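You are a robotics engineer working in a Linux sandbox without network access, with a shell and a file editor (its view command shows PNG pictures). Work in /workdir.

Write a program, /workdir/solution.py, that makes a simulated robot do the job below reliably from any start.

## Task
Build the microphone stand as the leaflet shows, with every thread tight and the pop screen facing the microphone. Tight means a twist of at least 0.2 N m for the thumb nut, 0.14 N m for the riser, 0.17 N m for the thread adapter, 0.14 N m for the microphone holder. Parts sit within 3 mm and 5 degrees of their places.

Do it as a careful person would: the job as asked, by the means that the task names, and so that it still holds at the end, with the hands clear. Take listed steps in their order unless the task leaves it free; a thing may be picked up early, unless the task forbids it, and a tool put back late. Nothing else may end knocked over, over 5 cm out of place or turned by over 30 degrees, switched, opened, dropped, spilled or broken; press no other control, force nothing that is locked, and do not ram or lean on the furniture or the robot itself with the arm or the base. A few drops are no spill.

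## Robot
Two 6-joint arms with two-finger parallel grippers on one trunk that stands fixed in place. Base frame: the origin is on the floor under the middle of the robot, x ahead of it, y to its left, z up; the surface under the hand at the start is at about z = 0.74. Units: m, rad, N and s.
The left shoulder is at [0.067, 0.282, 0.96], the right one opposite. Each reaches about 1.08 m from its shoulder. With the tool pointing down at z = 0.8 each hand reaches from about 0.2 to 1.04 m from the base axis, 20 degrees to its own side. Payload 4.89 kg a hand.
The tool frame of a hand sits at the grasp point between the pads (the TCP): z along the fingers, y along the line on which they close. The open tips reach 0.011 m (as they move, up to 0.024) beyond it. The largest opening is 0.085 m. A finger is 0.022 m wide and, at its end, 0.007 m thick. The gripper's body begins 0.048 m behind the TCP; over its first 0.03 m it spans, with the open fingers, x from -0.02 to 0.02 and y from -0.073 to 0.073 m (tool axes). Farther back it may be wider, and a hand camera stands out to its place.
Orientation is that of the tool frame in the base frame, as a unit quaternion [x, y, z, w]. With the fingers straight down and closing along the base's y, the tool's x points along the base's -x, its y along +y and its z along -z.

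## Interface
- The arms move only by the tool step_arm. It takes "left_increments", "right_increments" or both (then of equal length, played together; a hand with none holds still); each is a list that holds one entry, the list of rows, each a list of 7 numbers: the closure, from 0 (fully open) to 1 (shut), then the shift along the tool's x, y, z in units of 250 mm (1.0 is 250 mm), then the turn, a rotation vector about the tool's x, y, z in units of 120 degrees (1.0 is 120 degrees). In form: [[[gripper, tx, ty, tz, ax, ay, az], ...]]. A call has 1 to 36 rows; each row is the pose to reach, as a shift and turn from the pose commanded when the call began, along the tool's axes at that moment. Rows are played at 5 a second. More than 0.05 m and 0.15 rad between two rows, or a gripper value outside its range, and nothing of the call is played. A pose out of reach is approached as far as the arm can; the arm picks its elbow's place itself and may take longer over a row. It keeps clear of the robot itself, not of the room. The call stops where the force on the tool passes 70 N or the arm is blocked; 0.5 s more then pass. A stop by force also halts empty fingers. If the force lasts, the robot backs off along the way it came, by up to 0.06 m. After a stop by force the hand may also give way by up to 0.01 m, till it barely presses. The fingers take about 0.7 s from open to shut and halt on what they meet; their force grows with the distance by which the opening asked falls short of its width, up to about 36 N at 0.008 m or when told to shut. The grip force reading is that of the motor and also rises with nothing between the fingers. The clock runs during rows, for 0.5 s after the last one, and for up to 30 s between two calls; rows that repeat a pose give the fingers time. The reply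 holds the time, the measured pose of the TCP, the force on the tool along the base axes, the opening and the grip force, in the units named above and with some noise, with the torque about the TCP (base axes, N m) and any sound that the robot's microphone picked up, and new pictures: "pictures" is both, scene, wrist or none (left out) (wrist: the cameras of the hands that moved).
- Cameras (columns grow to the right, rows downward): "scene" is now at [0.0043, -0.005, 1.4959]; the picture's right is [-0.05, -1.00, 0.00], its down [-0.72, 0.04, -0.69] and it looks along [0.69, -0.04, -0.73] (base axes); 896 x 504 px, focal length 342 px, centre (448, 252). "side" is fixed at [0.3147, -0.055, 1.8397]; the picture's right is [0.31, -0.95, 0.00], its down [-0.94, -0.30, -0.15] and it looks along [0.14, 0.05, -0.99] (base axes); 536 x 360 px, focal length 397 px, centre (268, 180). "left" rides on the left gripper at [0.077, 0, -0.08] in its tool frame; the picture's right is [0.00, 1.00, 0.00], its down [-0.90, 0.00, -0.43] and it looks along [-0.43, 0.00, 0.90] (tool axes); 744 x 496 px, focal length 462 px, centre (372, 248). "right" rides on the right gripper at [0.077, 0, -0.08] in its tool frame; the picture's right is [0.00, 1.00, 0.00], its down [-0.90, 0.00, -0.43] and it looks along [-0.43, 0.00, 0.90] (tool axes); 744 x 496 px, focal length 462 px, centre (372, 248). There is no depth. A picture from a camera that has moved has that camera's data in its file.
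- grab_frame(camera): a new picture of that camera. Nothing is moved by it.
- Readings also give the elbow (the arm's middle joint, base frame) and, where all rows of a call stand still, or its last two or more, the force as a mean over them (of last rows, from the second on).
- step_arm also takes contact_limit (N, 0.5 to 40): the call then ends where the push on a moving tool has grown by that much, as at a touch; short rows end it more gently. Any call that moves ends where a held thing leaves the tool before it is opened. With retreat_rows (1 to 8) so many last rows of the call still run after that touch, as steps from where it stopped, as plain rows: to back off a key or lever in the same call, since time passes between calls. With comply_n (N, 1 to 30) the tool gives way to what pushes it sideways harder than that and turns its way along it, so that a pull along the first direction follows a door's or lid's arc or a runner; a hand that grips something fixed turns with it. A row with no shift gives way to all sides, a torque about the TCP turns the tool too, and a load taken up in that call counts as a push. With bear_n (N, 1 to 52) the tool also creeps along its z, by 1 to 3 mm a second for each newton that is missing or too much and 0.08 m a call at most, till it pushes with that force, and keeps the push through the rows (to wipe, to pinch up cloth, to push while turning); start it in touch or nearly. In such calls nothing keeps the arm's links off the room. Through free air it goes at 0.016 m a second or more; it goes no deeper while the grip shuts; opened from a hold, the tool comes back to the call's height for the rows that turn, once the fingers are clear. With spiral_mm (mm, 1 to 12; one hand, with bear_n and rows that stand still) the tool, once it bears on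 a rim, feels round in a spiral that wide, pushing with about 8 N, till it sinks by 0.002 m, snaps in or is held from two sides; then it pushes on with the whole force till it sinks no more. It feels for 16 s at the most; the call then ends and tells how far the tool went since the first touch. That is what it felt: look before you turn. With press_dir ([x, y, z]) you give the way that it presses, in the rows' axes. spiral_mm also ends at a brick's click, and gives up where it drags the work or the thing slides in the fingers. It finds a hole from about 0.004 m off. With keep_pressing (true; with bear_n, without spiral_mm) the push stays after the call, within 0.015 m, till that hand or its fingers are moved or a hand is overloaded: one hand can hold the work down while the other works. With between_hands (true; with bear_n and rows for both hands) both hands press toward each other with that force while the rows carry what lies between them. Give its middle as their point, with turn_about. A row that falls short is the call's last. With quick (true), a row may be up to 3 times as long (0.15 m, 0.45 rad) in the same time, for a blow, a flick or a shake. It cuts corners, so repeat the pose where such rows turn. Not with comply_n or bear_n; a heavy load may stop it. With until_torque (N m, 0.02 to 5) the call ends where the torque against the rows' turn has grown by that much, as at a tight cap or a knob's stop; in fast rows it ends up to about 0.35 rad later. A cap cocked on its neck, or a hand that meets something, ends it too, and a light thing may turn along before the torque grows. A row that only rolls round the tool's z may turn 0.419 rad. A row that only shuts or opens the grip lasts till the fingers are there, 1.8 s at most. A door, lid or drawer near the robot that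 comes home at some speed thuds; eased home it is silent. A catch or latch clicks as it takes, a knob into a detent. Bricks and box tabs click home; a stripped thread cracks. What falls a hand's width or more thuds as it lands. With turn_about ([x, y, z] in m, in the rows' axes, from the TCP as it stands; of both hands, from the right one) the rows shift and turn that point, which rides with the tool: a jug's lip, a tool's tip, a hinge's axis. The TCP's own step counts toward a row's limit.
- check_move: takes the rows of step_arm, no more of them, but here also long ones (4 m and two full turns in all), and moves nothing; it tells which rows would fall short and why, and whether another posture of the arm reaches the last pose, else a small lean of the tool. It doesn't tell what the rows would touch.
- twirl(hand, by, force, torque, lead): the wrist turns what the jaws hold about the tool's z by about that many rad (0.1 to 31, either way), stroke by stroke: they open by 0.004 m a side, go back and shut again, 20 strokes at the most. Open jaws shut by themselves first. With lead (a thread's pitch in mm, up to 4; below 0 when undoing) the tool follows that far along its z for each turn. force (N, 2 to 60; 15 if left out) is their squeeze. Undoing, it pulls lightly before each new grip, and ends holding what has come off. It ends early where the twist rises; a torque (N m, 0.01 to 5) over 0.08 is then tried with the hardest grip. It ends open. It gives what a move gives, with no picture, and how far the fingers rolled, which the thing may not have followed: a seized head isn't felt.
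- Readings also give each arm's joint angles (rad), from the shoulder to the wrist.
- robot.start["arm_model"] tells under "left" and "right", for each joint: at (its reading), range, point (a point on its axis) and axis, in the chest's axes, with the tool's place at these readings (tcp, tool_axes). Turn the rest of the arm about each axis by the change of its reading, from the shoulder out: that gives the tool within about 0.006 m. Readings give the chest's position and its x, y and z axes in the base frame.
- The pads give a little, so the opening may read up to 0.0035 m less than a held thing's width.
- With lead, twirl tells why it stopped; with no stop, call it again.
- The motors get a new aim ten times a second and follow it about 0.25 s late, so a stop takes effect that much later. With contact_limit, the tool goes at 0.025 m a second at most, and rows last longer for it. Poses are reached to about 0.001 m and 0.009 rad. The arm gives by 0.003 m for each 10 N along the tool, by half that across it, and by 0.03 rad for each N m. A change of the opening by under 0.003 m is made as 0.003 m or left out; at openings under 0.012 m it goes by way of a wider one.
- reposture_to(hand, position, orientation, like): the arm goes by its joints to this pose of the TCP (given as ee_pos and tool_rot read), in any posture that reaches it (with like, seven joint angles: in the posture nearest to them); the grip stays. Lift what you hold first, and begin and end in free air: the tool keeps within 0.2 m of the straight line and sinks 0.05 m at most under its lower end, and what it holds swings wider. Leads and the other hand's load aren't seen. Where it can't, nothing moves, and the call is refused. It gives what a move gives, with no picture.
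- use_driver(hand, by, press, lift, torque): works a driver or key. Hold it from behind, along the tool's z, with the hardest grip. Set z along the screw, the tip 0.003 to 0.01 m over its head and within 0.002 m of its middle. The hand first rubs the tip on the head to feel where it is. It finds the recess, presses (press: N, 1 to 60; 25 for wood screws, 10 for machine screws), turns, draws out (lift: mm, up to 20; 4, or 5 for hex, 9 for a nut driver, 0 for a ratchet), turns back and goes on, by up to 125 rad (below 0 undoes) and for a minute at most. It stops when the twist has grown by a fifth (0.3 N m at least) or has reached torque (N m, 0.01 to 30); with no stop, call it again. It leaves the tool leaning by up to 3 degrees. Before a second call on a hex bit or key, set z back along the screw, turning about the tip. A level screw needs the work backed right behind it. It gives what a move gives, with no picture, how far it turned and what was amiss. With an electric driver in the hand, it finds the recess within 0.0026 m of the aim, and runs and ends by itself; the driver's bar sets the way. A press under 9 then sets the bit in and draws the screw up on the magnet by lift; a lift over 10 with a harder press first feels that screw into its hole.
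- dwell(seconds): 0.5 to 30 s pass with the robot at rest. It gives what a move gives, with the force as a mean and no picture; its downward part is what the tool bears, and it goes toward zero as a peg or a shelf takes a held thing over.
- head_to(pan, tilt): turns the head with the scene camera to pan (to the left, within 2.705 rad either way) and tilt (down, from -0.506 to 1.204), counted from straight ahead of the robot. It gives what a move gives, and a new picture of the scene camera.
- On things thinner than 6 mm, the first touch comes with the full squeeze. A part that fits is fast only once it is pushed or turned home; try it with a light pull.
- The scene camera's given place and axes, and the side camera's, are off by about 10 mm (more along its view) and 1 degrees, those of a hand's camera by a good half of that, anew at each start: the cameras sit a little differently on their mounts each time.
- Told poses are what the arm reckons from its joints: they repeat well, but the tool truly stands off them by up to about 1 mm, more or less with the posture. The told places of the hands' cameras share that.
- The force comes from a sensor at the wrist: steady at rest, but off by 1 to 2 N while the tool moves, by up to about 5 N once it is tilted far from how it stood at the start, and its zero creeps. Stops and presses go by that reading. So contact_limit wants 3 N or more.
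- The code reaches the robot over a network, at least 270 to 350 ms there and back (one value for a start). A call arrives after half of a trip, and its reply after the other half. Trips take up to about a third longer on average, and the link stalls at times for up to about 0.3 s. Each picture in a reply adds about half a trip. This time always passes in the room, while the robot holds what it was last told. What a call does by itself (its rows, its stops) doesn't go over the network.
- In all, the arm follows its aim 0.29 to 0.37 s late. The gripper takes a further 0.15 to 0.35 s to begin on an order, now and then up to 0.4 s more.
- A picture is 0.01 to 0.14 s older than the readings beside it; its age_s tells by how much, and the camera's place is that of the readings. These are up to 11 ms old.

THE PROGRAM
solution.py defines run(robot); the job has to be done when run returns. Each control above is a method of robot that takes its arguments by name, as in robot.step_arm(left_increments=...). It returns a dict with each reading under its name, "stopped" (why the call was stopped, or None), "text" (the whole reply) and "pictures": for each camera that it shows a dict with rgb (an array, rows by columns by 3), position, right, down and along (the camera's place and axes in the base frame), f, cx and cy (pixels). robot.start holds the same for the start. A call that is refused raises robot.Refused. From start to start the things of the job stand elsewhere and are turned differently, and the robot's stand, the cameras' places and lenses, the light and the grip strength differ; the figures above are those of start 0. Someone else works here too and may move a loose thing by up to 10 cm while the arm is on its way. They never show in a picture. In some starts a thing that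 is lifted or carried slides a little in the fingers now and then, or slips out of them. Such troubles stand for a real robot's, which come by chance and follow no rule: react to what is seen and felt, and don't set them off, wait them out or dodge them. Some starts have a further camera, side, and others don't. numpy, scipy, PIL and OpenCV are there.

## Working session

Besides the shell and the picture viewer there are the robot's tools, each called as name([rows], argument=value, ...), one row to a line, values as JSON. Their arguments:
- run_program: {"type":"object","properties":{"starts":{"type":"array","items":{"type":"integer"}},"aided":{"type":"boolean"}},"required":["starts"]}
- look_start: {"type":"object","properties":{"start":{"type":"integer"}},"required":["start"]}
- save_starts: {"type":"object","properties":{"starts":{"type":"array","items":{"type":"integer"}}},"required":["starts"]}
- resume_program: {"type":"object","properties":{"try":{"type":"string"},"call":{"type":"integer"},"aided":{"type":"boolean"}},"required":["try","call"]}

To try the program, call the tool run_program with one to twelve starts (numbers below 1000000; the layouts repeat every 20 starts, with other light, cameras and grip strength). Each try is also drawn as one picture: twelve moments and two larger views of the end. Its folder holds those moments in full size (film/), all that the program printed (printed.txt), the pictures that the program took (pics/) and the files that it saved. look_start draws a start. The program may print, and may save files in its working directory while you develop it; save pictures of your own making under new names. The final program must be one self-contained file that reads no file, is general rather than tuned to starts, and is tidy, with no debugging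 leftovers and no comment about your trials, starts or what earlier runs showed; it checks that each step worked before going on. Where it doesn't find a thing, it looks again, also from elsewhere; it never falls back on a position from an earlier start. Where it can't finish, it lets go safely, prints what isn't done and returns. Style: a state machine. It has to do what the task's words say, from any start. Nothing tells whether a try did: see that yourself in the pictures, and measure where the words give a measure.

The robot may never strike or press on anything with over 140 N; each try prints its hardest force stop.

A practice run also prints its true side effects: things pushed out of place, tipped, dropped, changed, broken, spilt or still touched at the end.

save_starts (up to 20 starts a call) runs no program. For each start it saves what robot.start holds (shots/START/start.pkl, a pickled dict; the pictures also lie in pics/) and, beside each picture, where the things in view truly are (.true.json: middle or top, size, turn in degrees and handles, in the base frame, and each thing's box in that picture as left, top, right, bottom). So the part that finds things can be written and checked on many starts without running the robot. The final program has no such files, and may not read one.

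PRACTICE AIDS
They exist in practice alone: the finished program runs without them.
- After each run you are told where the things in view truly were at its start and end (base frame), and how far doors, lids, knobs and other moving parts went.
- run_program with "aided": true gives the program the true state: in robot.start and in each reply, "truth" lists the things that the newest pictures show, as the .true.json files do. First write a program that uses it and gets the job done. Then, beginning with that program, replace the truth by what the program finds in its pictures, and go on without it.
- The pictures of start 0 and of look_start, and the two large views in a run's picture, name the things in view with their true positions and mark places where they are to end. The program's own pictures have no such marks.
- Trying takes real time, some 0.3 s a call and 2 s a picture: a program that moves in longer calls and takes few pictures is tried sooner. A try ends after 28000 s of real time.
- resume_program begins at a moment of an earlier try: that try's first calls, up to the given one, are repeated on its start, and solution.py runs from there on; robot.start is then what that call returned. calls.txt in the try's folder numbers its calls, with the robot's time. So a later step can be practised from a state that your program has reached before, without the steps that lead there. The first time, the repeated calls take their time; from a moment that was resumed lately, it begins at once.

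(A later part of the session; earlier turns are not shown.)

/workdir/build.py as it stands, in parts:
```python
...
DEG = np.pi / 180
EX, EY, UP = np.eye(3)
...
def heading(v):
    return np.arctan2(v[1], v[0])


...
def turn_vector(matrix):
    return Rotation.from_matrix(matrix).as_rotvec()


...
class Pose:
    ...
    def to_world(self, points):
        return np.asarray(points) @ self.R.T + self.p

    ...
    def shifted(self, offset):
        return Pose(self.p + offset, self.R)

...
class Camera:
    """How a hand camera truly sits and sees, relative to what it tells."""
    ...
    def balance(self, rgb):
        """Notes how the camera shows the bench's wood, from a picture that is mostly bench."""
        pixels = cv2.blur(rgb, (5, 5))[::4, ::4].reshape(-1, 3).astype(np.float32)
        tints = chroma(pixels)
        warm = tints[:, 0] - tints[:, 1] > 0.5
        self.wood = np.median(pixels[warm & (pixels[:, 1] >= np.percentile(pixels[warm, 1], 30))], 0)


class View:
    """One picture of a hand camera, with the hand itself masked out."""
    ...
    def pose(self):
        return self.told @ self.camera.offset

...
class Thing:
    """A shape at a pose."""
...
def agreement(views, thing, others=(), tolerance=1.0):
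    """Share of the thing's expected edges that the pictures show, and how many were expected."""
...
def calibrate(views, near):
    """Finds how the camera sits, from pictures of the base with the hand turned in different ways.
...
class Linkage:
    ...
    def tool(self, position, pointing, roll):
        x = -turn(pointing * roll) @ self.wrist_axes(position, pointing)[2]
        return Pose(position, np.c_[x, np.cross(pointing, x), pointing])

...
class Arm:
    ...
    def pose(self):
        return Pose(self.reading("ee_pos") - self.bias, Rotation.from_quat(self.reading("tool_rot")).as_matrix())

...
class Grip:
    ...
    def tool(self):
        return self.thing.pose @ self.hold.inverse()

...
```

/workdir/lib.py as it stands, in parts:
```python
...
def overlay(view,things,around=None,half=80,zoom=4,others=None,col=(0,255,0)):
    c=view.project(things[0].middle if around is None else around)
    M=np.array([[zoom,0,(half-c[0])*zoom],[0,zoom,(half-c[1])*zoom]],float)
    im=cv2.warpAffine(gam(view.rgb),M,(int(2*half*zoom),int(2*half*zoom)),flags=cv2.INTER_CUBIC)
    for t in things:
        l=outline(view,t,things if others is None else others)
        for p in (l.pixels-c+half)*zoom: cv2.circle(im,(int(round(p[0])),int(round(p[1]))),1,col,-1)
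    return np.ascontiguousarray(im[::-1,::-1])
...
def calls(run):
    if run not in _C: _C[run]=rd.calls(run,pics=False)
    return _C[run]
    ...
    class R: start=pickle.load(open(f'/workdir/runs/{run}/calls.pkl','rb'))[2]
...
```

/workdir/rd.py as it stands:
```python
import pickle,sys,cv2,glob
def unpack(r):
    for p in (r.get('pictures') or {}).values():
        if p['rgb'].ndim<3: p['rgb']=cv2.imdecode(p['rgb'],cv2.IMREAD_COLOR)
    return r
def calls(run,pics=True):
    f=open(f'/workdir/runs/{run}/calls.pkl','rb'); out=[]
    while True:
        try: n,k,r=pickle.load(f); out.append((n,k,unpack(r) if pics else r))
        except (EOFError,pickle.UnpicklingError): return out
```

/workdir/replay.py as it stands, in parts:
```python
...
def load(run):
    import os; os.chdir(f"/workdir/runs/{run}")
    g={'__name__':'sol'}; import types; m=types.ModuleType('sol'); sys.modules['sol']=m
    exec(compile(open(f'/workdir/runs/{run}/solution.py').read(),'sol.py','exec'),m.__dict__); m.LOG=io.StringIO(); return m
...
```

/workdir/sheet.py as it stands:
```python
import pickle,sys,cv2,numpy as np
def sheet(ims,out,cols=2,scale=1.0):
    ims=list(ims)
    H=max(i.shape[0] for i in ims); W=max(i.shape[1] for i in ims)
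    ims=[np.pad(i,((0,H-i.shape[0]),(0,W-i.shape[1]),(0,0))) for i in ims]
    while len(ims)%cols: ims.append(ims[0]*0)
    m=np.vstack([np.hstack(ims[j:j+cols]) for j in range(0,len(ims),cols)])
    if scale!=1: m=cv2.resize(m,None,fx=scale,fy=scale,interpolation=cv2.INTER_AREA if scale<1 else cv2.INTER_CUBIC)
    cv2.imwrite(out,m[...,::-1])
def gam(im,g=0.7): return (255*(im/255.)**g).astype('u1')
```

```bash
cd /workdir && cat src/c_vision.py src/d_finding.py
```

```text
# ------------------------------------------------------------------------------------------------
# Pictures and the fitting of shapes to them
# ------------------------------------------------------------------------------------------------

def ramp(value, low, high):
    return np.clip((value - low) / (high - low), 0, 1)


def chroma(rgb):
    """The logarithms of red over green and of blue over green."""
    logs = np.log(rgb + 6.0)
    return logs[..., ::2] - logs[..., 1:2]


class Camera:
    """How a hand camera truly sits and sees, relative to what it tells."""

    def __init__(self):
        self.offset, self.zoom = Pose(), 1.0
        self.wood = None
        self.calibrated = False

    def balance(self, rgb):
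        """Notes how the camera shows the bench's wood, from a picture that is mostly bench."""
        pixels = cv2.blur(rgb, (5, 5))[::4, ::4].reshape(-1, 3).astype(np.float32)
        tints = chroma(pixels)
        warm = tints[:, 0] - tints[:, 1] > 0.5
        self.wood = np.median(pixels[warm & (pixels[:, 1] >= np.percentile(pixels[warm, 1], 30))], 0)


class View:
    """One picture of a hand camera, with the hand itself masked out."""

    def __init__(self, picture, camera, gap):
        axes = np.array([picture["right"], picture["down"], picture["along"]]).T
        self.told = Pose(picture["position"], Rotation.from_matrix(axes).as_matrix())
        self.tool = self.told @ CAMERA_IN_TOOL.inverse()
        self.camera, self.gap = camera, gap
        self.told_focal = picture["f"]
        self.centre = np.array([picture["cx"], picture["cy"]]) - 0.5
        self.rgb = picture["rgb"]
        self.smooth = cv2.GaussianBlur(np.sqrt(self.rgb.astype(np.float32)) * 16, (0, 0), 0.7)
        self.mask_hand()

    def mask_hand(self):
        self.blind = np.zeros(self.rgb.shape[:2], np.uint8)
        for corners in box_corners(gripper_boxes(self.gap)[:8]):
            fill(self.blind, self.project(self.tool.to_world(corners)), convex=True)
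        margin = 5 if self.camera.calibrated else 71
        self.blind = cv2.dilate(self.blind, np.ones((margin, margin), np.uint8))

    @property
    def pose(self):
        return self.told @ self.camera.offset

    @property
    def focal(self):
        return self.told_focal * self.camera.zoom

    @cached_property
    def tones(self):
        """For each pixel, how much it looks like each material, from 0 to 1."""
        rgb = cv2.GaussianBlur(self.rgb.astype(np.float32), (0, 0), 0.9)
        red, blue = np.moveaxis(chroma(rgb) - chroma(self.camera.wood), -1, 0)
        light = rgb[..., 0] / self.camera.wood[0]
        glare = ramp(light, 1.0, 1.15) * ramp(-red, 0.06, 0.11) * ramp(-blue, -0.15, -0.05)
        dark = ramp(-light, -0.38, -0.27)
        tones = {"red": ramp(red, 0.28, 0.48), "blue": ramp(blue - red, 0.9, 1.2),
                 "brass": np.maximum(ramp(-blue, 0.15, 0.28), glare)}
        tones["grey"] = np.maximum(ramp(blue - red, 0.08, 0.22), 0.35 * dark) * (1 - np.maximum(tones["blue"], glare))
        tones["any"] = np.max([dark, *tones.values()], 0)
        tones["floor"] = ramp(light, 0.36, 0.6) * (1 - tones["any"])
        tones["tray"] = ramp(red, 0.02, 0.08) * (1 - tones["any"])
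        tones["bench"] = ramp(light, 0.55, 0.7) * (1 - tones["any"])
        return tones

    def project(self, points):
        local = self.pose.to_local(points)
        return local[..., :2] / np.maximum(local[..., 2:], MM) * self.focal + self.centre

    def rays(self, pixels):
        flat = (np.asarray(pixels) - self.centre) / self.focal
        return unit(np.concatenate([flat, np.ones_like(flat[..., :1])], -1)) @ self.pose.R.T

    def on_level(self, pixels, height):
        rays, eye = self.rays(pixels), self.pose.p
        return eye + rays * (height - eye[2]) / np.minimum(rays[..., 2:], -1e-3)

    def shows(self, pixels, border=4):
        rows, columns = self.blind.shape
        inside = (pixels >= border).all(-1) & (pixels < [columns - border, rows - border]).all(-1)
        return inside & (self.read(self.blind, pixels) == 0)

    @staticmethod
    def read(image, pixels):
        column = np.clip(np.round(pixels[..., 0]), 0, image.shape[1] - 1).astype(int)
        row = np.clip(np.round(pixels[..., 1]), 0, image.shape[0] - 1).astype(int)
        return image[row, column]


@dataclass(eq=False)
class Thing:
    """A shape at a pose."""

    kind: str
    pose: Pose
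    match: float = 0.0  # the share of its edges that the pictures showed
    standing: bool = False  # whether it rests flat on a level support

    @property
    def shape(self):
        return SHAPES[self.kind]

    @property
    def middle(self):
        return self.pose.to_world(self.shape.middle)

    @property
    def skin(self):
        return self.pose.to_world(self.shape.skin)

    def silhouette(self, view, size, corner=(0, 0), scale=1.0):
        """The pixels that the thing covers, in a window of the scaled picture."""
        image = np.zeros(size, np.uint8)
        for solid in self.shape.solids:
            solid.paint(image, lambda points: view.project(self.pose.to_world(points)) * scale - corner)
        return image


@dataclass
class Outline:
    """The edge points of a thing that one view should show."""

    points: np.ndarray
    pixels: np.ndarray
    normals: np.ndarray
    weights: np.ndarray


def outline(view, thing, others=()):
    eye = view.pose.p
    points, tangents, weights = thing.shape.edges(thing.pose.to_local(eye))
    points, tangents = thing.pose.to_world(points), tangents @ thing.pose.R.T
    pixels = view.project(points)
    along = view.project(points + tangents * MM) - pixels
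    keep = np.flatnonzero(view.shows(pixels) & (view.pose.to_local(points)[:, 2] > 0.03))
    for body in [thing] + [other for other in others if other is not thing]:
        keep = keep[~body.shape.hides(body.pose.to_local(points[keep]), body.pose.to_local(eye))]
    full = view.focal * MM / norm(points[keep] - eye)
    weights = weights[keep] * np.minimum(norm(along[keep]) / full, 1)
    along = unit(along[keep])
    return Outline(points[keep], pixels[keep], np.c_[along[:, 1], -along[:, 0]], weights)


def find_edges(view, line, span):
    """Signed distance to the likeliest edge across each outline point, and how clear that edge is."""
    steps = np.arange(-span - 1.5, span + 1.51, 0.5)
    across = line.pixels[:, None] + line.normals[:, None] * steps[:, None]
    tangents = line.normals[:, None, ::-1] * [-1, 1]
    bands = [cv2.remap(view.smooth, (across + tangents * k).astype(np.float32), None, cv2.INTER_LINEAR,
                       borderMode=cv2.BORDER_REPLICATE) for k in (-1.5, 0, 1.5)]
    colours = np.mean(bands, 0)
    slope = colours[:, 2:] - colours[:, :-2]
    hue = slope - slope.mean(-1, keepdims=True)
    strength = np.sqrt((slope ** 2).mean(-1) + 3 * (hue ** 2).mean(-1))
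    before, middle, after = strength[:, :-2], strength[:, 1:-1], strength[:, 2:]
    score = np.sqrt(middle) * (middle >= before) * (middle > after) * np.exp(-0.7 * (steps[2:-2] / span) ** 2)
    rows, best = np.arange(len(score)), score.argmax(1)
    a, b, c = before[rows, best], middle[rows, best], after[rows, best]
    offset = steps[2:-2][best] + 0.25 * np.clip((a - c) / np.minimum(a - 2 * b + c, -1e-6), -1, 1)
    return offset, np.clip((b - 2.5) / 6, 0, 1) * (score[rows, best] > 0)


def edge_equations(view, thing, others, span):
    """Edge points with their pixel gradients, misfits and robust weights."""
    line = outline(view, thing, others)
    if not len(line.points):
        return np.zeros((0, 3)), np.zeros((0, 3)), np.zeros(0), np.zeros(0)
    offset, clarity = find_edges(view, line, span)
    camera = view.pose
    local = camera.to_local(line.points)
    depthwise = -np.einsum("ij,ij->i", line.normals, local[:, :2]) / local[:, 2]
    gradient = (np.c_[line.normals, depthwise] * view.focal / local[:, 2:]) @ camera.R.T
    weight = line.weights * clarity / (1 + (offset / (0.3 * span)) ** 2)
    return line.points, gradient, offset, weight


def agreement(views, thing, others=(), tolerance=1.0):
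    """Share of the thing's expected edges that the pictures show, and how many were expected."""
    hits = total = 0.0
    for view in views:
        line = outline(view, thing, others)
        if len(line.points):
            offset, clarity = find_edges(view, line, 2.0)
            hits += (line.weights * clarity * np.exp(-0.5 * (offset / tolerance) ** 2)).sum()
            total += line.weights.sum()
    return hits / max(total, 1e-9), total


def tone_share(view, thing, others=()):
    """Share of a part's unhidden surface that the picture shows in its tone."""
    points = thing.skin[view.shows(view.project(thing.skin))]
    for other in others:
        if other is not thing:
            points = points[~other.shape.hides(other.pose.to_local(points), other.pose.to_local(view.pose.p))]
    return (view.read(view.tones[PARTS[thing.kind].tone], view.project(points)) > 0.3).sum() / max(len(points), 1)


def fit_pose(views, thing, others=(), spans=(8, 5, 3, 3, 2, 2), slack=(0.02,) * 3 + (0.5,) * 3, axes=np.eye(3)):
    """Moves the thing onto the edges of the pictures.

    slack says how far it may be expected to be from where it is: three shifts of its middle and three
    turns, along the given axes.
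    """
    stiffness = np.diag(3.0 / np.array(slack) ** 2)
    moved = np.zeros(6)
    for span in spans:
        normal, right = stiffness.copy(), -stiffness @ moved
        middle = thing.middle
        for view in views:
            points, gradient, offset, weight = edge_equations(view, thing, others, span)
            rows = np.c_[gradient @ axes, np.cross(points - middle, gradient) @ axes]
            normal += rows.T @ (rows * weight[:, None])
            right += rows.T @ (offset * weight)
        step = np.linalg.solve(normal, right)
        moved += step
        thing.pose = thing.pose.turned(turn(axes @ step[3:]), middle).shifted(axes @ step[:3])
    return thing


# ------------------------------------------------------------------------------------------------
# Finding the bench, the base, the trays and the leaflet
# ------------------------------------------------------------------------------------------------

LEVEL = (1e-4, 1e-4)


def grid(centre, half_x, half_y, step):
    x, y = np.meshgrid(*[np.arange(-(half // step), half // step + 1) * step for half in (half_x, half_y)], indexing="ij")
    return centre + np.stack([x, y, np.zeros_like(x)], -1)


def tone_at(views, tone, points):
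    """The mean tone at the points over the views that show them, and the number of those views."""
    total, count = 0.0, 0
    for view in views:
        pixels = view.project(points)
        shown = view.shows(pixels)
        total, count = total + view.read(view.tones[tone], pixels) * shown, count + shown
    return total / np.maximum(count, 1), count


def sweep(views, tone, rim, outward, centre, half, yaws, step):
    """The level pose at which the tone is best found inside the rim points and not outside them, and its score."""
    def best_of(centres, yaws, band):
        found = []
        for yaw in yaws:
            rotation = turn(UP * yaw)
            (inside, first), (outside, second) = [
                tone_at(views, tone, centres[:, None] + (rim + outward * side * band) @ rotation.T) for side in (-1, 1)]
            shown = first * second > 0
            scores = ((inside - outside) * shown).mean(1) / np.sqrt(np.maximum(shown.mean(1), 0.3))
            found.append((Pose(centres[scores.argmax()], rotation), scores.max()))
        return max(found, key=lambda each: each[1])

    coarse, score = best_of(grid(centre, *half, step).reshape(-1, 3), yaws, 1.3 * step)
    spread = np.linspace(-1, 1, 7) * (yaws[1] - yaws[0]) if len(yaws) > 1 else np.zeros(1)
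    nearby = grid(coarse.p, 1.5 * step, 1.5 * step, step / 3).reshape(-1, 3)
    return best_of(nearby, heading(coarse.R[:, 0]) + spread, step / 2)[0], score


def rim_of(loop, count):
    """Points along the sides of a polygon, and their outward normals."""
    shares = (np.arange(count) + 0.5) / count
    points = loop[:, None] + (np.roll(loop, -1, 0) - loop)[:, None] * shares[:, None]
    return [np.pad(a, ((0, 0), (0, 1))) for a in (points.reshape(-1, 2), np.repeat(outward_normals(loop), count, 0))]


def find_base(views, centre, half, mounted=()):
    """The base by its disc, turned to its brass socket; None where no such disc shows."""
    rim, outward = rim_of(circle(78 * MM), 1)
    pose, score = sweep(views, "any", rim + UP * 16 * MM, outward, centre, half, [0.0], 12 * MM)
    if score < 0.45:
        return None
    socket = np.pad(circle(7, SOCKET[:2], count=12), ((0, 0), (0, 1))) + UP * 34
    marks = [socket] + [socket - socket.mean(0) + step.seat + UP * 15 for step in mounted if step.kind == "nut"]
    yaws = np.arange(0, 360, 2) * DEG
    points = np.array([pose.p + np.concatenate(marks) * MM @ turn(UP * yaw).T for yaw in yaws])
    scores = (tone_at(views, "brass", points)[0] - tone_at(views, "grey", points)[0]).mean(1)
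    return Thing("base", Pose(pose.p, turn(UP * yaws[scores.argmax()])))


def find_tray(views, kind, centre, half):
    rim, outward = rim_of(SHAPES[kind].solids[0].loops[0], 8)
    pose, score = sweep(views, "tray", rim + UP * TRAY_HEIGHT, outward, centre, half, np.arange(-36, 37, 6) * DEG, 15 * MM)
    if score < 0.4:
        return None
    return fit_pose(views, Thing(kind, pose), slack=(0.01, 0.01, 0.0005, *LEVEL, 0.05))


def find_leaflet(views, centre, half):
    board = SHAPES["leaflet"].solids[0].frame
    rim, outward = rim_of(rectangle(0, 0.16, -0.21, 0.21), 10)
    lower = outward[:, 0] < 0.5
    pose, score = sweep(views, "any", board.to_world(rim[lower]), outward[lower] @ board.R.T, centre, half,
                        np.arange(-36, 37, 6) * DEG, 15 * MM)
    if score < 0.25:
        return None
    return fit_pose(views, Thing("leaflet", pose), spans=(5, 3, 3), slack=(0.003, 0.003, 0.0005, *LEVEL, 0.02))


@dataclass
class Bench:
    height: float
    low: np.ndarray
    high: np.ndarray

    def holds(self, points, margin=0.0):
        return ((points[..., :2] > self.low + margin) & (points[..., :2] < self.high - margin)).all(-1)


def find_bench(views, centre):
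    """The bench top around a point of it."""
    points = grid(centre, 0.6, 0.9, 5 * MM)
    tone, count = tone_at(views, "bench", points)
    wood, seen = tone > 0.45, count > 0
    limits = []
    for axis in (0, 1):
        across = np.abs(points[..., 1 - axis] - centre[1 - axis]) < (0.5, 0.12)[axis]
        share = (wood & across).sum(1 - axis) / np.maximum((seen & across).sum(1 - axis), 1)
        places = points[..., axis].mean(1 - axis)[share > 0.3]
        limits.append((places.min(), places.max()))
    return Bench(centre[2], *np.array(limits).T)


def adjust_camera(views, base):
    """Moves the camera on its mount, and the base, onto the edges of the base and of the finger tips."""
    camera = views[0].camera
    stiffness = np.diag(3 / np.array([0.02, 0.02, 0.002, *LEVEL, 0.2] + [0.015] * 3 + [0.03] * 3 + [0.002]) ** 2)
    moved = np.zeros(13)
    spans = [(span, 0) for span in (16, 14, 12, 10, 8, 6, 4, 3)] + [(3, span) for span in (10, 7, 4, 3, 3)]
    for base_span, pad_span in spans:
        camera.calibrated = base_span < 8
        normal, right = stiffness.copy(), -stiffness @ moved
        for view in views:
            view.blind[:] = 0
            sets = [(0, edge_equations(view, Thing("pads", view.tool), (), pad_span))] if pad_span else []
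            view.mask_hand()
            for share, (points, gradient, offset, weight) in sets + [(1, edge_equations(view, base, (), base_span))]:
                local, slope = view.pose.to_local(points), gradient @ view.pose.R
                rows = np.c_[share * gradient, share * np.cross(points - base.middle, gradient),
                             -slope, -np.cross(local, slope), -slope[:, 2] * local[:, 2]]
                normal += rows.T @ (rows * weight[:, None])
                right += rows.T @ (offset * weight)
        step = np.linalg.solve(normal, right)
        moved += step
        base.pose = base.pose.turned(turn(step[3:6]), base.middle).shifted(step[:3])
        camera.offset = camera.offset @ Pose(step[6:9], turn(step[9:12]))
        camera.zoom *= 1 + step[12]
    views[0].blind[:] = 0
    return (agreement(views[1:], base)[0] + agreement(views[:1], Thing("pads", views[0].tool))[0]) / 2


def calibrate(views, near):
    """Finds how the camera sits, from pictures of the base with the hand turned in different ways.

    Returns the base as this camera sees it, or None.
    """
    camera, trials = views[0].camera, []
    for depth in (0, 0.012, -0.012):
        camera.offset, camera.zoom = Pose(UP * depth), 1.0
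        views[0].mask_hand()
        seen = [find_base([view], near, (0.06, 0.06)) for view in views]
        if None in seen:
            continue
        rows = np.concatenate([np.c_[np.eye(2), -view.tool.R[:2, :2]] for view in views])
        solved = np.linalg.lstsq(rows, np.concatenate([each.pose.p[:2] for each in seen]), rcond=None)[0]
        camera.offset = camera.offset.shifted(CAMERA_IN_TOOL.R.T @ [*solved[2:], 0])
        base = find_base(views, np.array([*solved[:2], near[2]]), (0.02, 0.02))
        if base:
            base.match = adjust_camera(views, base)
            trials.append((base, camera.offset, camera.zoom))
    base, camera.offset, camera.zoom = max(trials, key=lambda trial: trial[0].match, default=(None, Pose(), 1.0))
    camera.calibrated = base is not None and base.match > 0.6
    for view in views:
        view.mask_hand()
    return base if camera.calibrated else None
```

```bash
cd /workdir && cat > t12.py <<'EOF'
from lib import *
import lib
def first_calls(run,n=17):
    f=open(f'/workdir/runs/{run}/calls.pkl','rb'); out=[]
    while len(out)<n+8:
        try: out.append(pickle.load(f))
        except EOFError: break
    return out
def cal_views(run,hand):
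    pics=[(rd.unpack(r)['pictures'][hand],r[hand+'_finger_gap']) for n,k,r in first_calls(run)[1:] if hand in (r.get('pictures') or {})][:6]
    c=Camera(); vs=[View(p,c,g) for p,g in pics]; c.balance(vs[0].rgb); return vs[2:6]
if __name__=='__main__':
    run,hand=sys.argv[1:3]; vs=cal_views(run,hand)
    near=np.r_[vs[0].tool.p[:2]+[.03,0],.74]
    old=lib.adjust_camera
    def adj(views,base):
        o=views[0].camera.offset.p.copy(); m=old(views,base); c=views[0].camera
        print('from',o*1e3,'->',c.offset.p*1e3,turn_vector(c.offset.R)/DEG,'zoom %.4f'%c.zoom,base.pose.p*1e3,round(heading(base.pose.R[:,0])/DEG,1),round(m,2),[round(agreement([v],base)[0],2) for v in views]); return m
    lib.adjust_camera=adj
    b=calibrate(vs,near)
    ims=[overlay(v,[b],half=190,zoom=2) for v in vs]
    cv2.imwrite('v.png',np.vstack([np.hstack(ims[:2]),np.hstack(ims[2:])])[...,::-1])
EOF
python3 t12.py 016_start22 left;python3 t12.py 016_start22 right; python3 t12.py 016_start30 right; python3 t12.py 016_start30 left; grep -h '"name": "stand base"' -A8 shots/*/*/*true.json 2>/dev/null| head -5; ls shots | head -30; ls shots/1
```

```text
from [-3.79 -0.64 -0.3 ] -> [ -4.16   1.72 -14.22] [ 0.59 -0.07  0.53] zoom 0.9979 [635.31 -29.11 736.11] 96.1 0.67 [np.float64(0.87), np.float64(0.88), np.float64(0.81), np.float64(0.81)]
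from [-4.02  3.63 13.73] -> [-8.21  2.12 -9.2 ] [ 0.1   0.86 -1.09] zoom 0.9964 [639.05 -29.46 741.37] 98.2 0.35 [np.float64(0.48), np.float64(0.17), np.float64(0.27), np.float64(0.19)]
from [ -4.5   -0.64 -12.3 ] -> [ -4.13   1.71 -14.24] [ 0.59 -0.08  0.55] zoom 0.9980 [635.32 -29.12 736.11] 96.0 0.67 [np.float64(0.88), np.float64(0.88), np.float64(0.81), np.float64(0.81)]
from [6.39 0.43 0.2 ] -> [  5.08   2.25 -13.83] [ 0.32  0.53 -0.74] zoom 0.9973 [634.44 -28.55 736.77] 97.1 0.7 [np.float64(0.72), np.float64(0.77), np.float64(0.81), np.float64(0.81)]
from [ 5.46 -7.27  8.54] -> [  5.09   2.26 -13.8 ] [ 0.32  0.52 -0.73] zoom 0.9970 [634.44 -28.55 736.79] 97.1 0.7 [np.float64(0.72), np.float64(0.77), np.float64(0.81), np.float64(0.81)]
from [  7.58  -0.44 -12.21] -> [  5.06   2.25 -13.84] [ 0.32  0.53 -0.75] zoom 0.9973 [634.44 -28.55 736.76] 97.1 0.7 [np.float64(0.72), np.float64(0.77), np.float64(0.81), np.float64(0.81)]
from [-1.9   2.99  1.42] -> [-3.05 -1.01  7.04] [-0.8   0.35 -0.22] zoom 0.9988 [561.21 -35.08 740.65] 124.5 0.83 [np.float64(0.85), np.float64(0.75), np.float64(0.81), np.float64(0.86)]
from [-1.19  1.08 12.51] -> [-3.05 -1.01  7.04] [-0.8   0.35 -0.22] zoom 0.9988 [561.21 -35.08 740.65] 124.5 0.83 [np.float64(0.84), np.float64(0.75), np.float64(0.81), np.float64(0.86)]
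from [ -7.14   2.11 -11.  ] -> [-4.8  -0.95  3.18] [-0.51  0.44 -0.52] zoom 1.0036 [558.81 -36.5  738.92] 124.6 0.39 [np.float64(0.75), np.float64(0.15), np.float64(0.36), np.float64(0.38)]
from [-4.49 -2.79 -1.33] -> [ -1.38  -1.3  -14.38] [ 0.27 -0.55 -0.6 ] zoom 0.9983 [561.02 -34.2  736.42] 125.0 0.72 [np.float64(0.83), np.float64(0.89), np.float64(0.88), np.float64(0.81)]
from [-0.73 -2.17 10.97] -> [ -0.48  -0.12 -13.92] [ 0.46 -0.81  0.11] zoom 0.9967 [561.02 -34.25 736.72] 124.1 0.71 [np.float64(0.76), np.float64(0.71), np.float64(0.81), np.float64(0.76)]
from [ -4.27  -2.36 -13.12] -> [ -1.38  -1.32 -14.39] [ 0.26 -0.55 -0.6 ] zoom 0.9984 [561.02 -34.19 736.41] 125.0 0.72 [np.float64(0.84), np.float64(0.89), np.float64(0.88), np.float64(0.81)]
{"time_s": 0.0, "things": [{"name": "stand base", "centre": [0.563, -0.035, 0.771], "size": [0.156, 0.156, 0.062], "yaw": -10.0, "tilt": 0, "foot_top_z": [0.74, 0.802], "box": [0, 0, 55, 161]}, {"name": "three-armed plate", "centre": [0.712, 0.166, 0.763], "size": [0.118, 0.105, 0.028], "yaw": 179.0, "tilt": 0, "foot_top_z": [0.749, 0.777], "box": [161, 175, 274, 289]}, {"name": "rubber bush", "centre": [0.581, 0.205, 0.755], "size": [0.022, 0.021, 0.012], "yaw": -2.0, "tilt": 0, "foot_top_z": [0.749, 0.761], "box": [224, 79, 254, 108]}, {"name": "rubber bush", "centre": [0.592, 0.316, 0.755], "size": [0.022, 0.021, 0.012], "yaw": 163.0, "tilt": 0, "foot_top_z": [0.749, 0.761], "box": [358, 93, 384, 121]}, {"name": "load washer", "centre": [0.51, 0.255, 0.758], "size": [0.024, 0.023, 0.004], "yaw": -90.0, "tilt": 0, "foot_top_z": [0.756, 0.76], "box": [276, 0, 307, 15]}, {"name": "rubber bush", "centre": [0.603, 0.136, 0.755], "size": [0.022, 0.021, 0.012], "yaw": 28.0, "tilt": 0, "foot_top_z": [0.749, 0.761], "box": [147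, 106, 178, 134]}, {"name": "rubber bush", "centre": [0.561, 0.164, 0.755], "size": [0.022, 0.021, 0.012], "yaw": -166.0, "tilt": 0, "foot_top_z": [0.749, 0.761], "box": [171, 53, 202, 83]}, {"name": "load washer", "centre": [0.565, 0.255, 0.758], "size": [0.024, 0.023, 0.004], "yaw": -90.0, "tilt": 0, "foot_top_z": [0.756, 0.76], "box": [281, 58, 311, 89]}, {"name": "rubber bush", "centre": [0.666, 0.244, 0.755], "size": [0.022, 0.021, 0.012], "yaw": 80.0, "tilt": 0, "foot_top_z": [0.749, 0.761], "box": [280, 177, 306, 203]}, {"name": "rubber bush", "centre": [0.526, 0.371, 0.75], "size": [0.022, 0.021, 0.012], "yaw": -173.0, "tilt": 90, "foot_top_z": [0.736, 0.765], "box": [431, 5, 449, 37]}, {"name": "load washer", "centre": [0.62, 0.255, 0.758], "size": [0.024, 0.023, 0.004], "yaw": -90.0, "tilt": 0, "foot_top_z": [0.756, 0.76], "box": [287, 126, 315, 155]}, {"name": "blue collar", "centre": [0.518, -0.279, 0.758], "size": [0.03, 0.029, 0.005], "yaw": -90.0, "tilt": 0, "foot_top_z": [0.756, 0.761]}, {"name": "grey microphone", "centre": [0.502, -0.379, 0.798], "size": [0.034, 0.034, 0.099], "yaw": 1.0, "tilt": 0, "foot_top_z": [0.749, 0.848]}, {"name": "blue windscreen", "centre": [0.721, -0.333, 0.771], "size": [0.05, 0.05, 0.044], "yaw": -173.0, "tilt": 0, "foot_top_z": [0.749, 0.793]}, {"name": "pop screen", "centre": [0.698, -0.25, 0.865], "size": [0.068, 0.014, 0.232], "yaw": -90.0, "tilt": 0, "foot_top_z": [0.749, 0.981]}, {"name": "thumb nut", "centre": [0.675, 0.316, 0.756], "size": [0.027, 0.026, 0.015], "yaw": -91.0, "tilt": 0, "foot_top_z": [0.749, 0.764], "box": [356, 185, 386, 217]}]}
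--
{"time_s": 0.0, "things": [{"name": "stand base", "centre": [0.563, -0.035, 0.771], "size": [0.156, 0.156, 0.062], "yaw": -10.0, "tilt": 0, "foot_top_z": [0.74, 0.802], "box": [439, 0, 680, 196]}, {"name": "three-armed plate", "centre": [0.712, 0.166, 0.763], "size": [0.118, 0.105, 0.028], "yaw": 179.0, "tilt": 0, "foot_top_z": [0.749, 0.777], "box": [704, 259, 744, 289]}, {"name": "rubber bush", "centre": [0.581, 0.205, 0.755], "size": [0.022, 0.021, 0.012], "yaw": -2.0, "tilt": 0, "foot_top_z": [0.749, 0.761]}, {"name": "rubber bush", "centre": [0.592, 0.316, 0.755], "size": [0.022, 0.021, 0.012], "yaw": 163.0, "tilt": 0, "foot_top_z": [0.749, 0.761]}, {"name": "load washer", "centre": [0.51, 0.255, 0.758], "size": [0.024, 0.023, 0.004], "yaw": -90.0, "tilt": 0, "foot_top_z": [0.756, 0.76]}, {"name": "rubber bush", "centre": [0.603, 0.136, 0.755], "size": [0.022, 0.021, 0.012], "yaw": 28.0, "tilt": 0, "foot_top_z": [0.749, 0.761]}, {"name": "rubber bush", "centre": [0.561, 0.164, 0.755], "size": [0.022, 0.021, 0.012], "yaw": -166.0, "tilt": 0, "foot_top_z": [0.749, 0.761]}, {"name": "load washer", "centre": [0.565, 0.255, 0.758], "size": [0.024, 0.023, 0.004], "yaw": -90.0, "tilt": 0, "foot_top_z": [0.756, 0.76]}, {"name": "rubber bush", "centre": [0.666, 0.244, 0.755], "size": [0.022, 0.021, 0.012], "yaw": 80.0, "tilt": 0, "foot_top_z": [0.749, 0.761]}, {"name": "rubber bush", "centre": [0.526, 0.371, 0.75], "size": [0.022, 0.021, 0.012], "yaw": -173.0, "tilt": 90, "foot_top_z": [0.736, 0.765]}, {"name": "load washer", "centre": [0.62, 0.255, 0.758], "size": [0.024, 0.023, 0.004], "yaw": -90.0, "tilt": 0, "foot_top_z": [0.756, 0.76]}, {"name": "blue collar", "centre": [0.518, -0.279, 0.758], "size": [0.03, 0.029, 0.005], "yaw": -90.0, "tilt": 0, "foot_top_z": [0.756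, 0.761], "box": [156, 0, 207, 41]}, {"name": "grey microphone", "centre": [0.502, -0.379, 0.798], "size": [0.034, 0.034, 0.099], "yaw": 1.0, "tilt": 0, "foot_top_z": [0.749, 0.848], "box": [0, 0, 40, 10]}, {"name": "blue windscreen", "centre": [0.721, -0.333, 0.771], "size": [0.05, 0.05, 0.044], "yaw": -173.0, "tilt": 0, "foot_top_z": [0.749, 0.793], "box": [118, 264, 196, 337]}, {"name": "pop screen", "centre": [0.698, -0.25, 0.865], "size": [0.068, 0.014, 0.232], "yaw": -90.0, "tilt": 0, "foot_top_z": [0.749, 0.981], "box": [169, 269, 264, 496]}, {"name": "thumb nut", "centre": [0.675, 0.316, 0.756], "size": [0.027, 0.026, 0.015], "yaw": -91.0, "tilt": 0, "foot_top_z": [0.749, 0.764]}]}
--
{"time_s": 0.0, "things": [{"name": "stand base", "centre": [0.563, -0.035, 0.771], "size": [0.156, 0.156, 0.062], "yaw": -10.0, "tilt": 0, "foot_top_z": [0.74, 0.802], "box": [413, 264, 471, 316]}, {"name": "three-armed plate", "centre": [0.712, 0.166, 0.763], "size": [0.118, 0.105, 0.028], "yaw": 179.0, "tilt": 0, "foot_top_z": [0.749, 0.777], "box": [351, 237, 389, 268]}, {"name": "rubber bush", "centre": [0.581, 0.205, 0.755], "size": [0.022, 0.021, 0.012], "yaw": -2.0, "tilt": 0, "foot_top_z": [0.749, 0.761], "box": [348, 282, 357, 291]}, {"name": "rubber bush", "centre": [0.592, 0.316, 0.755], "size": [0.022, 0.021, 0.012], "yaw": 163.0, "tilt": 0, "foot_top_z": [0.749, 0.761], "box": [306, 281, 315, 289]}, {"name": "load washer", "centre": [0.51, 0.255, 0.758], "size": [0.024, 0.023, 0.004], "yaw": -90.0, "tilt": 0, "foot_top_z": [0.756, 0.76], "box": [323, 305, 333, 313]}, {"name": "rubber bush", "centre": [0.603, 0.136, 0.755], "size": [0.022, 0.021, 0.012], "yaw": 28.0, "tilt": 0, "foot_top_z": [0.749, 0.761], "box": [374, 275, 383, 283]}, {"name": "rubber bush", "centre":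 [0.561, 0.164, 0.755], "size": [0.022, 0.021, 0.012], "yaw": -166.0, "tilt": 0, "foot_top_z": [0.749, 0.761], "box": [362, 287, 371, 296]}, {"name": "load washer", "centre": [0.565, 0.255, 0.758], "size": [0.024, 0.023, 0.004], "yaw": -90.0, "tilt": 0, "foot_top_z": [0.756, 0.76], "box": [327, 287, 337, 295]}, {"name": "rubber bush", "centre": [0.666, 0.244, 0.755], "size": [0.022, 0.021, 0.012], "yaw": 80.0, "tilt": 0, "foot_top_z": [0.749, 0.761], "box": [338, 259, 346, 267]}, {"name": "rubber bush", "centre": [0.526, 0.371, 0.75], "size": [0.022, 0.021, 0.012], "yaw": -173.0, "tilt": 90, "foot_top_z": [0.736, 0.765], "box": [280, 303, 287, 312]}, {"name": "load washer", "centre": [0.62, 0.255, 0.758], "size": [0.024, 0.023, 0.004], "yaw": -90.0, "tilt": 0, "foot_top_z": [0.756, 0.76], "box": [331, 272, 340, 279]}, {"name": "blue collar", "centre": [0.518, -0.279, 0.758], "size": [0.03, 0.029, 0.005], "yaw": -90.0, "tilt": 0, "foot_top_z": [0.756, 0.761], "box": [530, 293, 541, 303]}, {"name": "grey microphone", "centre": [0.502, -0.379, 0.798], "size": [0.034, 0.034, 0.099], "yaw": 1.0, "tilt": 0, "foot_top_z": [0.749, 0.848], "box": [569, 276, 591, 306]}, {"name": "blue windscreen", "centre": [0.721, -0.333, 0.771], "size": [0.05, 0.05, 0.044], "yaw": -173.0, "tilt": 0, "foot_top_z": [0.749, 0.793], "box": [528, 231, 547, 250]}, {"name": "pop screen", "centre": [0.698, -0.25, 0.865], "size": [0.068, 0.014, 0.232], "yaw": -90.0, "tilt": 0, "foot_top_z": [0.749, 0.981], "box": [509, 193, 536, 248]}, {"name": "thumb nut", "centre": [0.675, 0.316, 0.756], "size": [0.027, 0.026, 0.015], "yaw": -91.0, "tilt": 0, "foot_top_z": [0.749, 0.764], "box": [311, 256, 322, 266]}]}
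0
1
10
11
12
13
14
15
16
17
18
19
2
3
4
5
6
7
8
9
pics
start.pkl
```

View /workdir/v.png

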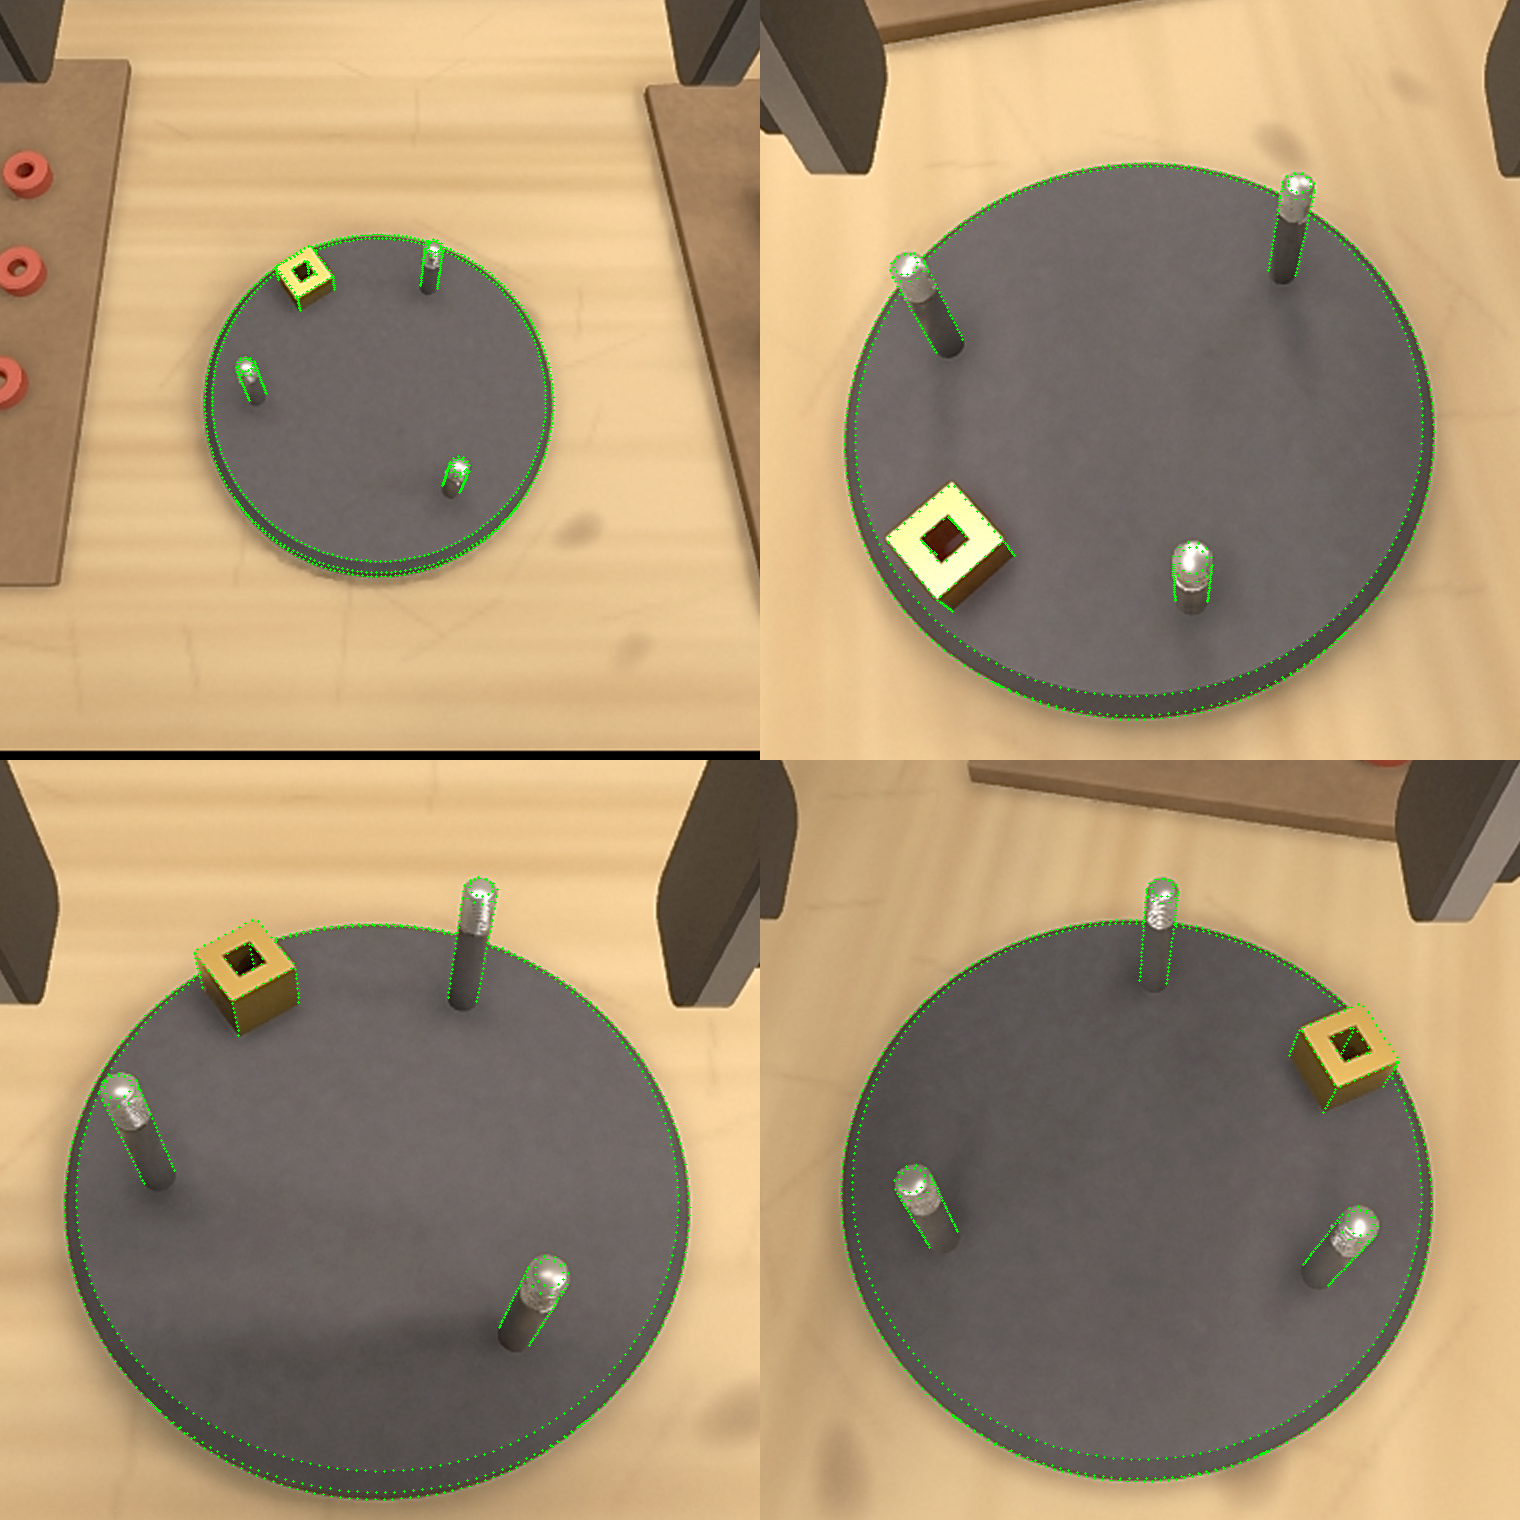

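```bash
cd /workdir && python3 - <<'EOF'
import json,glob
zs={}
for s in range(20):
    for f in glob.glob(f'/workdir/shots/{s}/pics/*true.json'):
        for t in json.load(open(f))['things']:
            if t['name']=='stand base': zs[s]=t['foot_top_z'][0]
print(zs)
EOF
cat > t13.py <<'EOF'
from t12 import *
ims=[]
for run,hand in [('016_start30','left'),('016_start22','right'),('016_start30','right'),('016_start29','right')]:
    vs=cal_views(run,hand); near=np.r_[vs[0].tool.p[:2]+[.03,0],.74]
    b=calibrate(vs,near); v=vs[0]; c=v.camera
    row=[]
    for dz in (0,.74-b.pose.p[2]):
        o=c.offset; c.offset=o.shifted(v.told.R.T@UP*dz); v.blind[:]=0
        pads=Thing('pads',v.tool); print(run,hand,round(dz*1e3,1),agreement([v],pads))
        for side in (1,-1): row.append(overlay(v,[pads],around=v.tool.to_world([0,side*.046,.003]),half=48,zoom=4))
        c.offset=o
    ims.append(np.hstack(row))
cv2.imwrite('v.png',np.vstack(ims)[...,::-1])
EOF
python3 t13.py
```

```text
{0: 0.74, 1: 0.74, 2: 0.74, 3: 0.74, 4: 0.74, 5: 0.74, 6: 0.74, 7: 0.74, 8: 0.74, 9: 0.74, 10: 0.74, 11: 0.74, 12: 0.74, 13: 0.74, 14: 0.74, 15: 0.74, 16: 0.74, 17: 0.74, 18: 0.74, 19: 0.74}
016_start30 left 0.0 (np.float64(0.5762170451353978), np.float64(58.51582704519292))
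016_start30 left 3.6 (np.float64(0.1677551441404036), np.float64(57.63477451020165))
016_start22 right 0.0 (np.float64(0.6088569242777241), np.float64(57.95233596907315))
016_start22 right 3.2 (np.float64(0.13060916440848774), np.float64(57.18476728340481))
016_start30 right 0.0 (np.float64(0.8586059729343642), np.float64(62.16089580533147))
016_start30 right -0.6 (np.float64(0.5892075180777404), np.float64(62.3168096967816))
016_start29 right 0.0 (np.float64(0.9653247756465132), np.float64(64.45486536840703))
016_start29 right -0.6 (np.float64(0.6344890246234576), np.float64(64.57386639231714))
```

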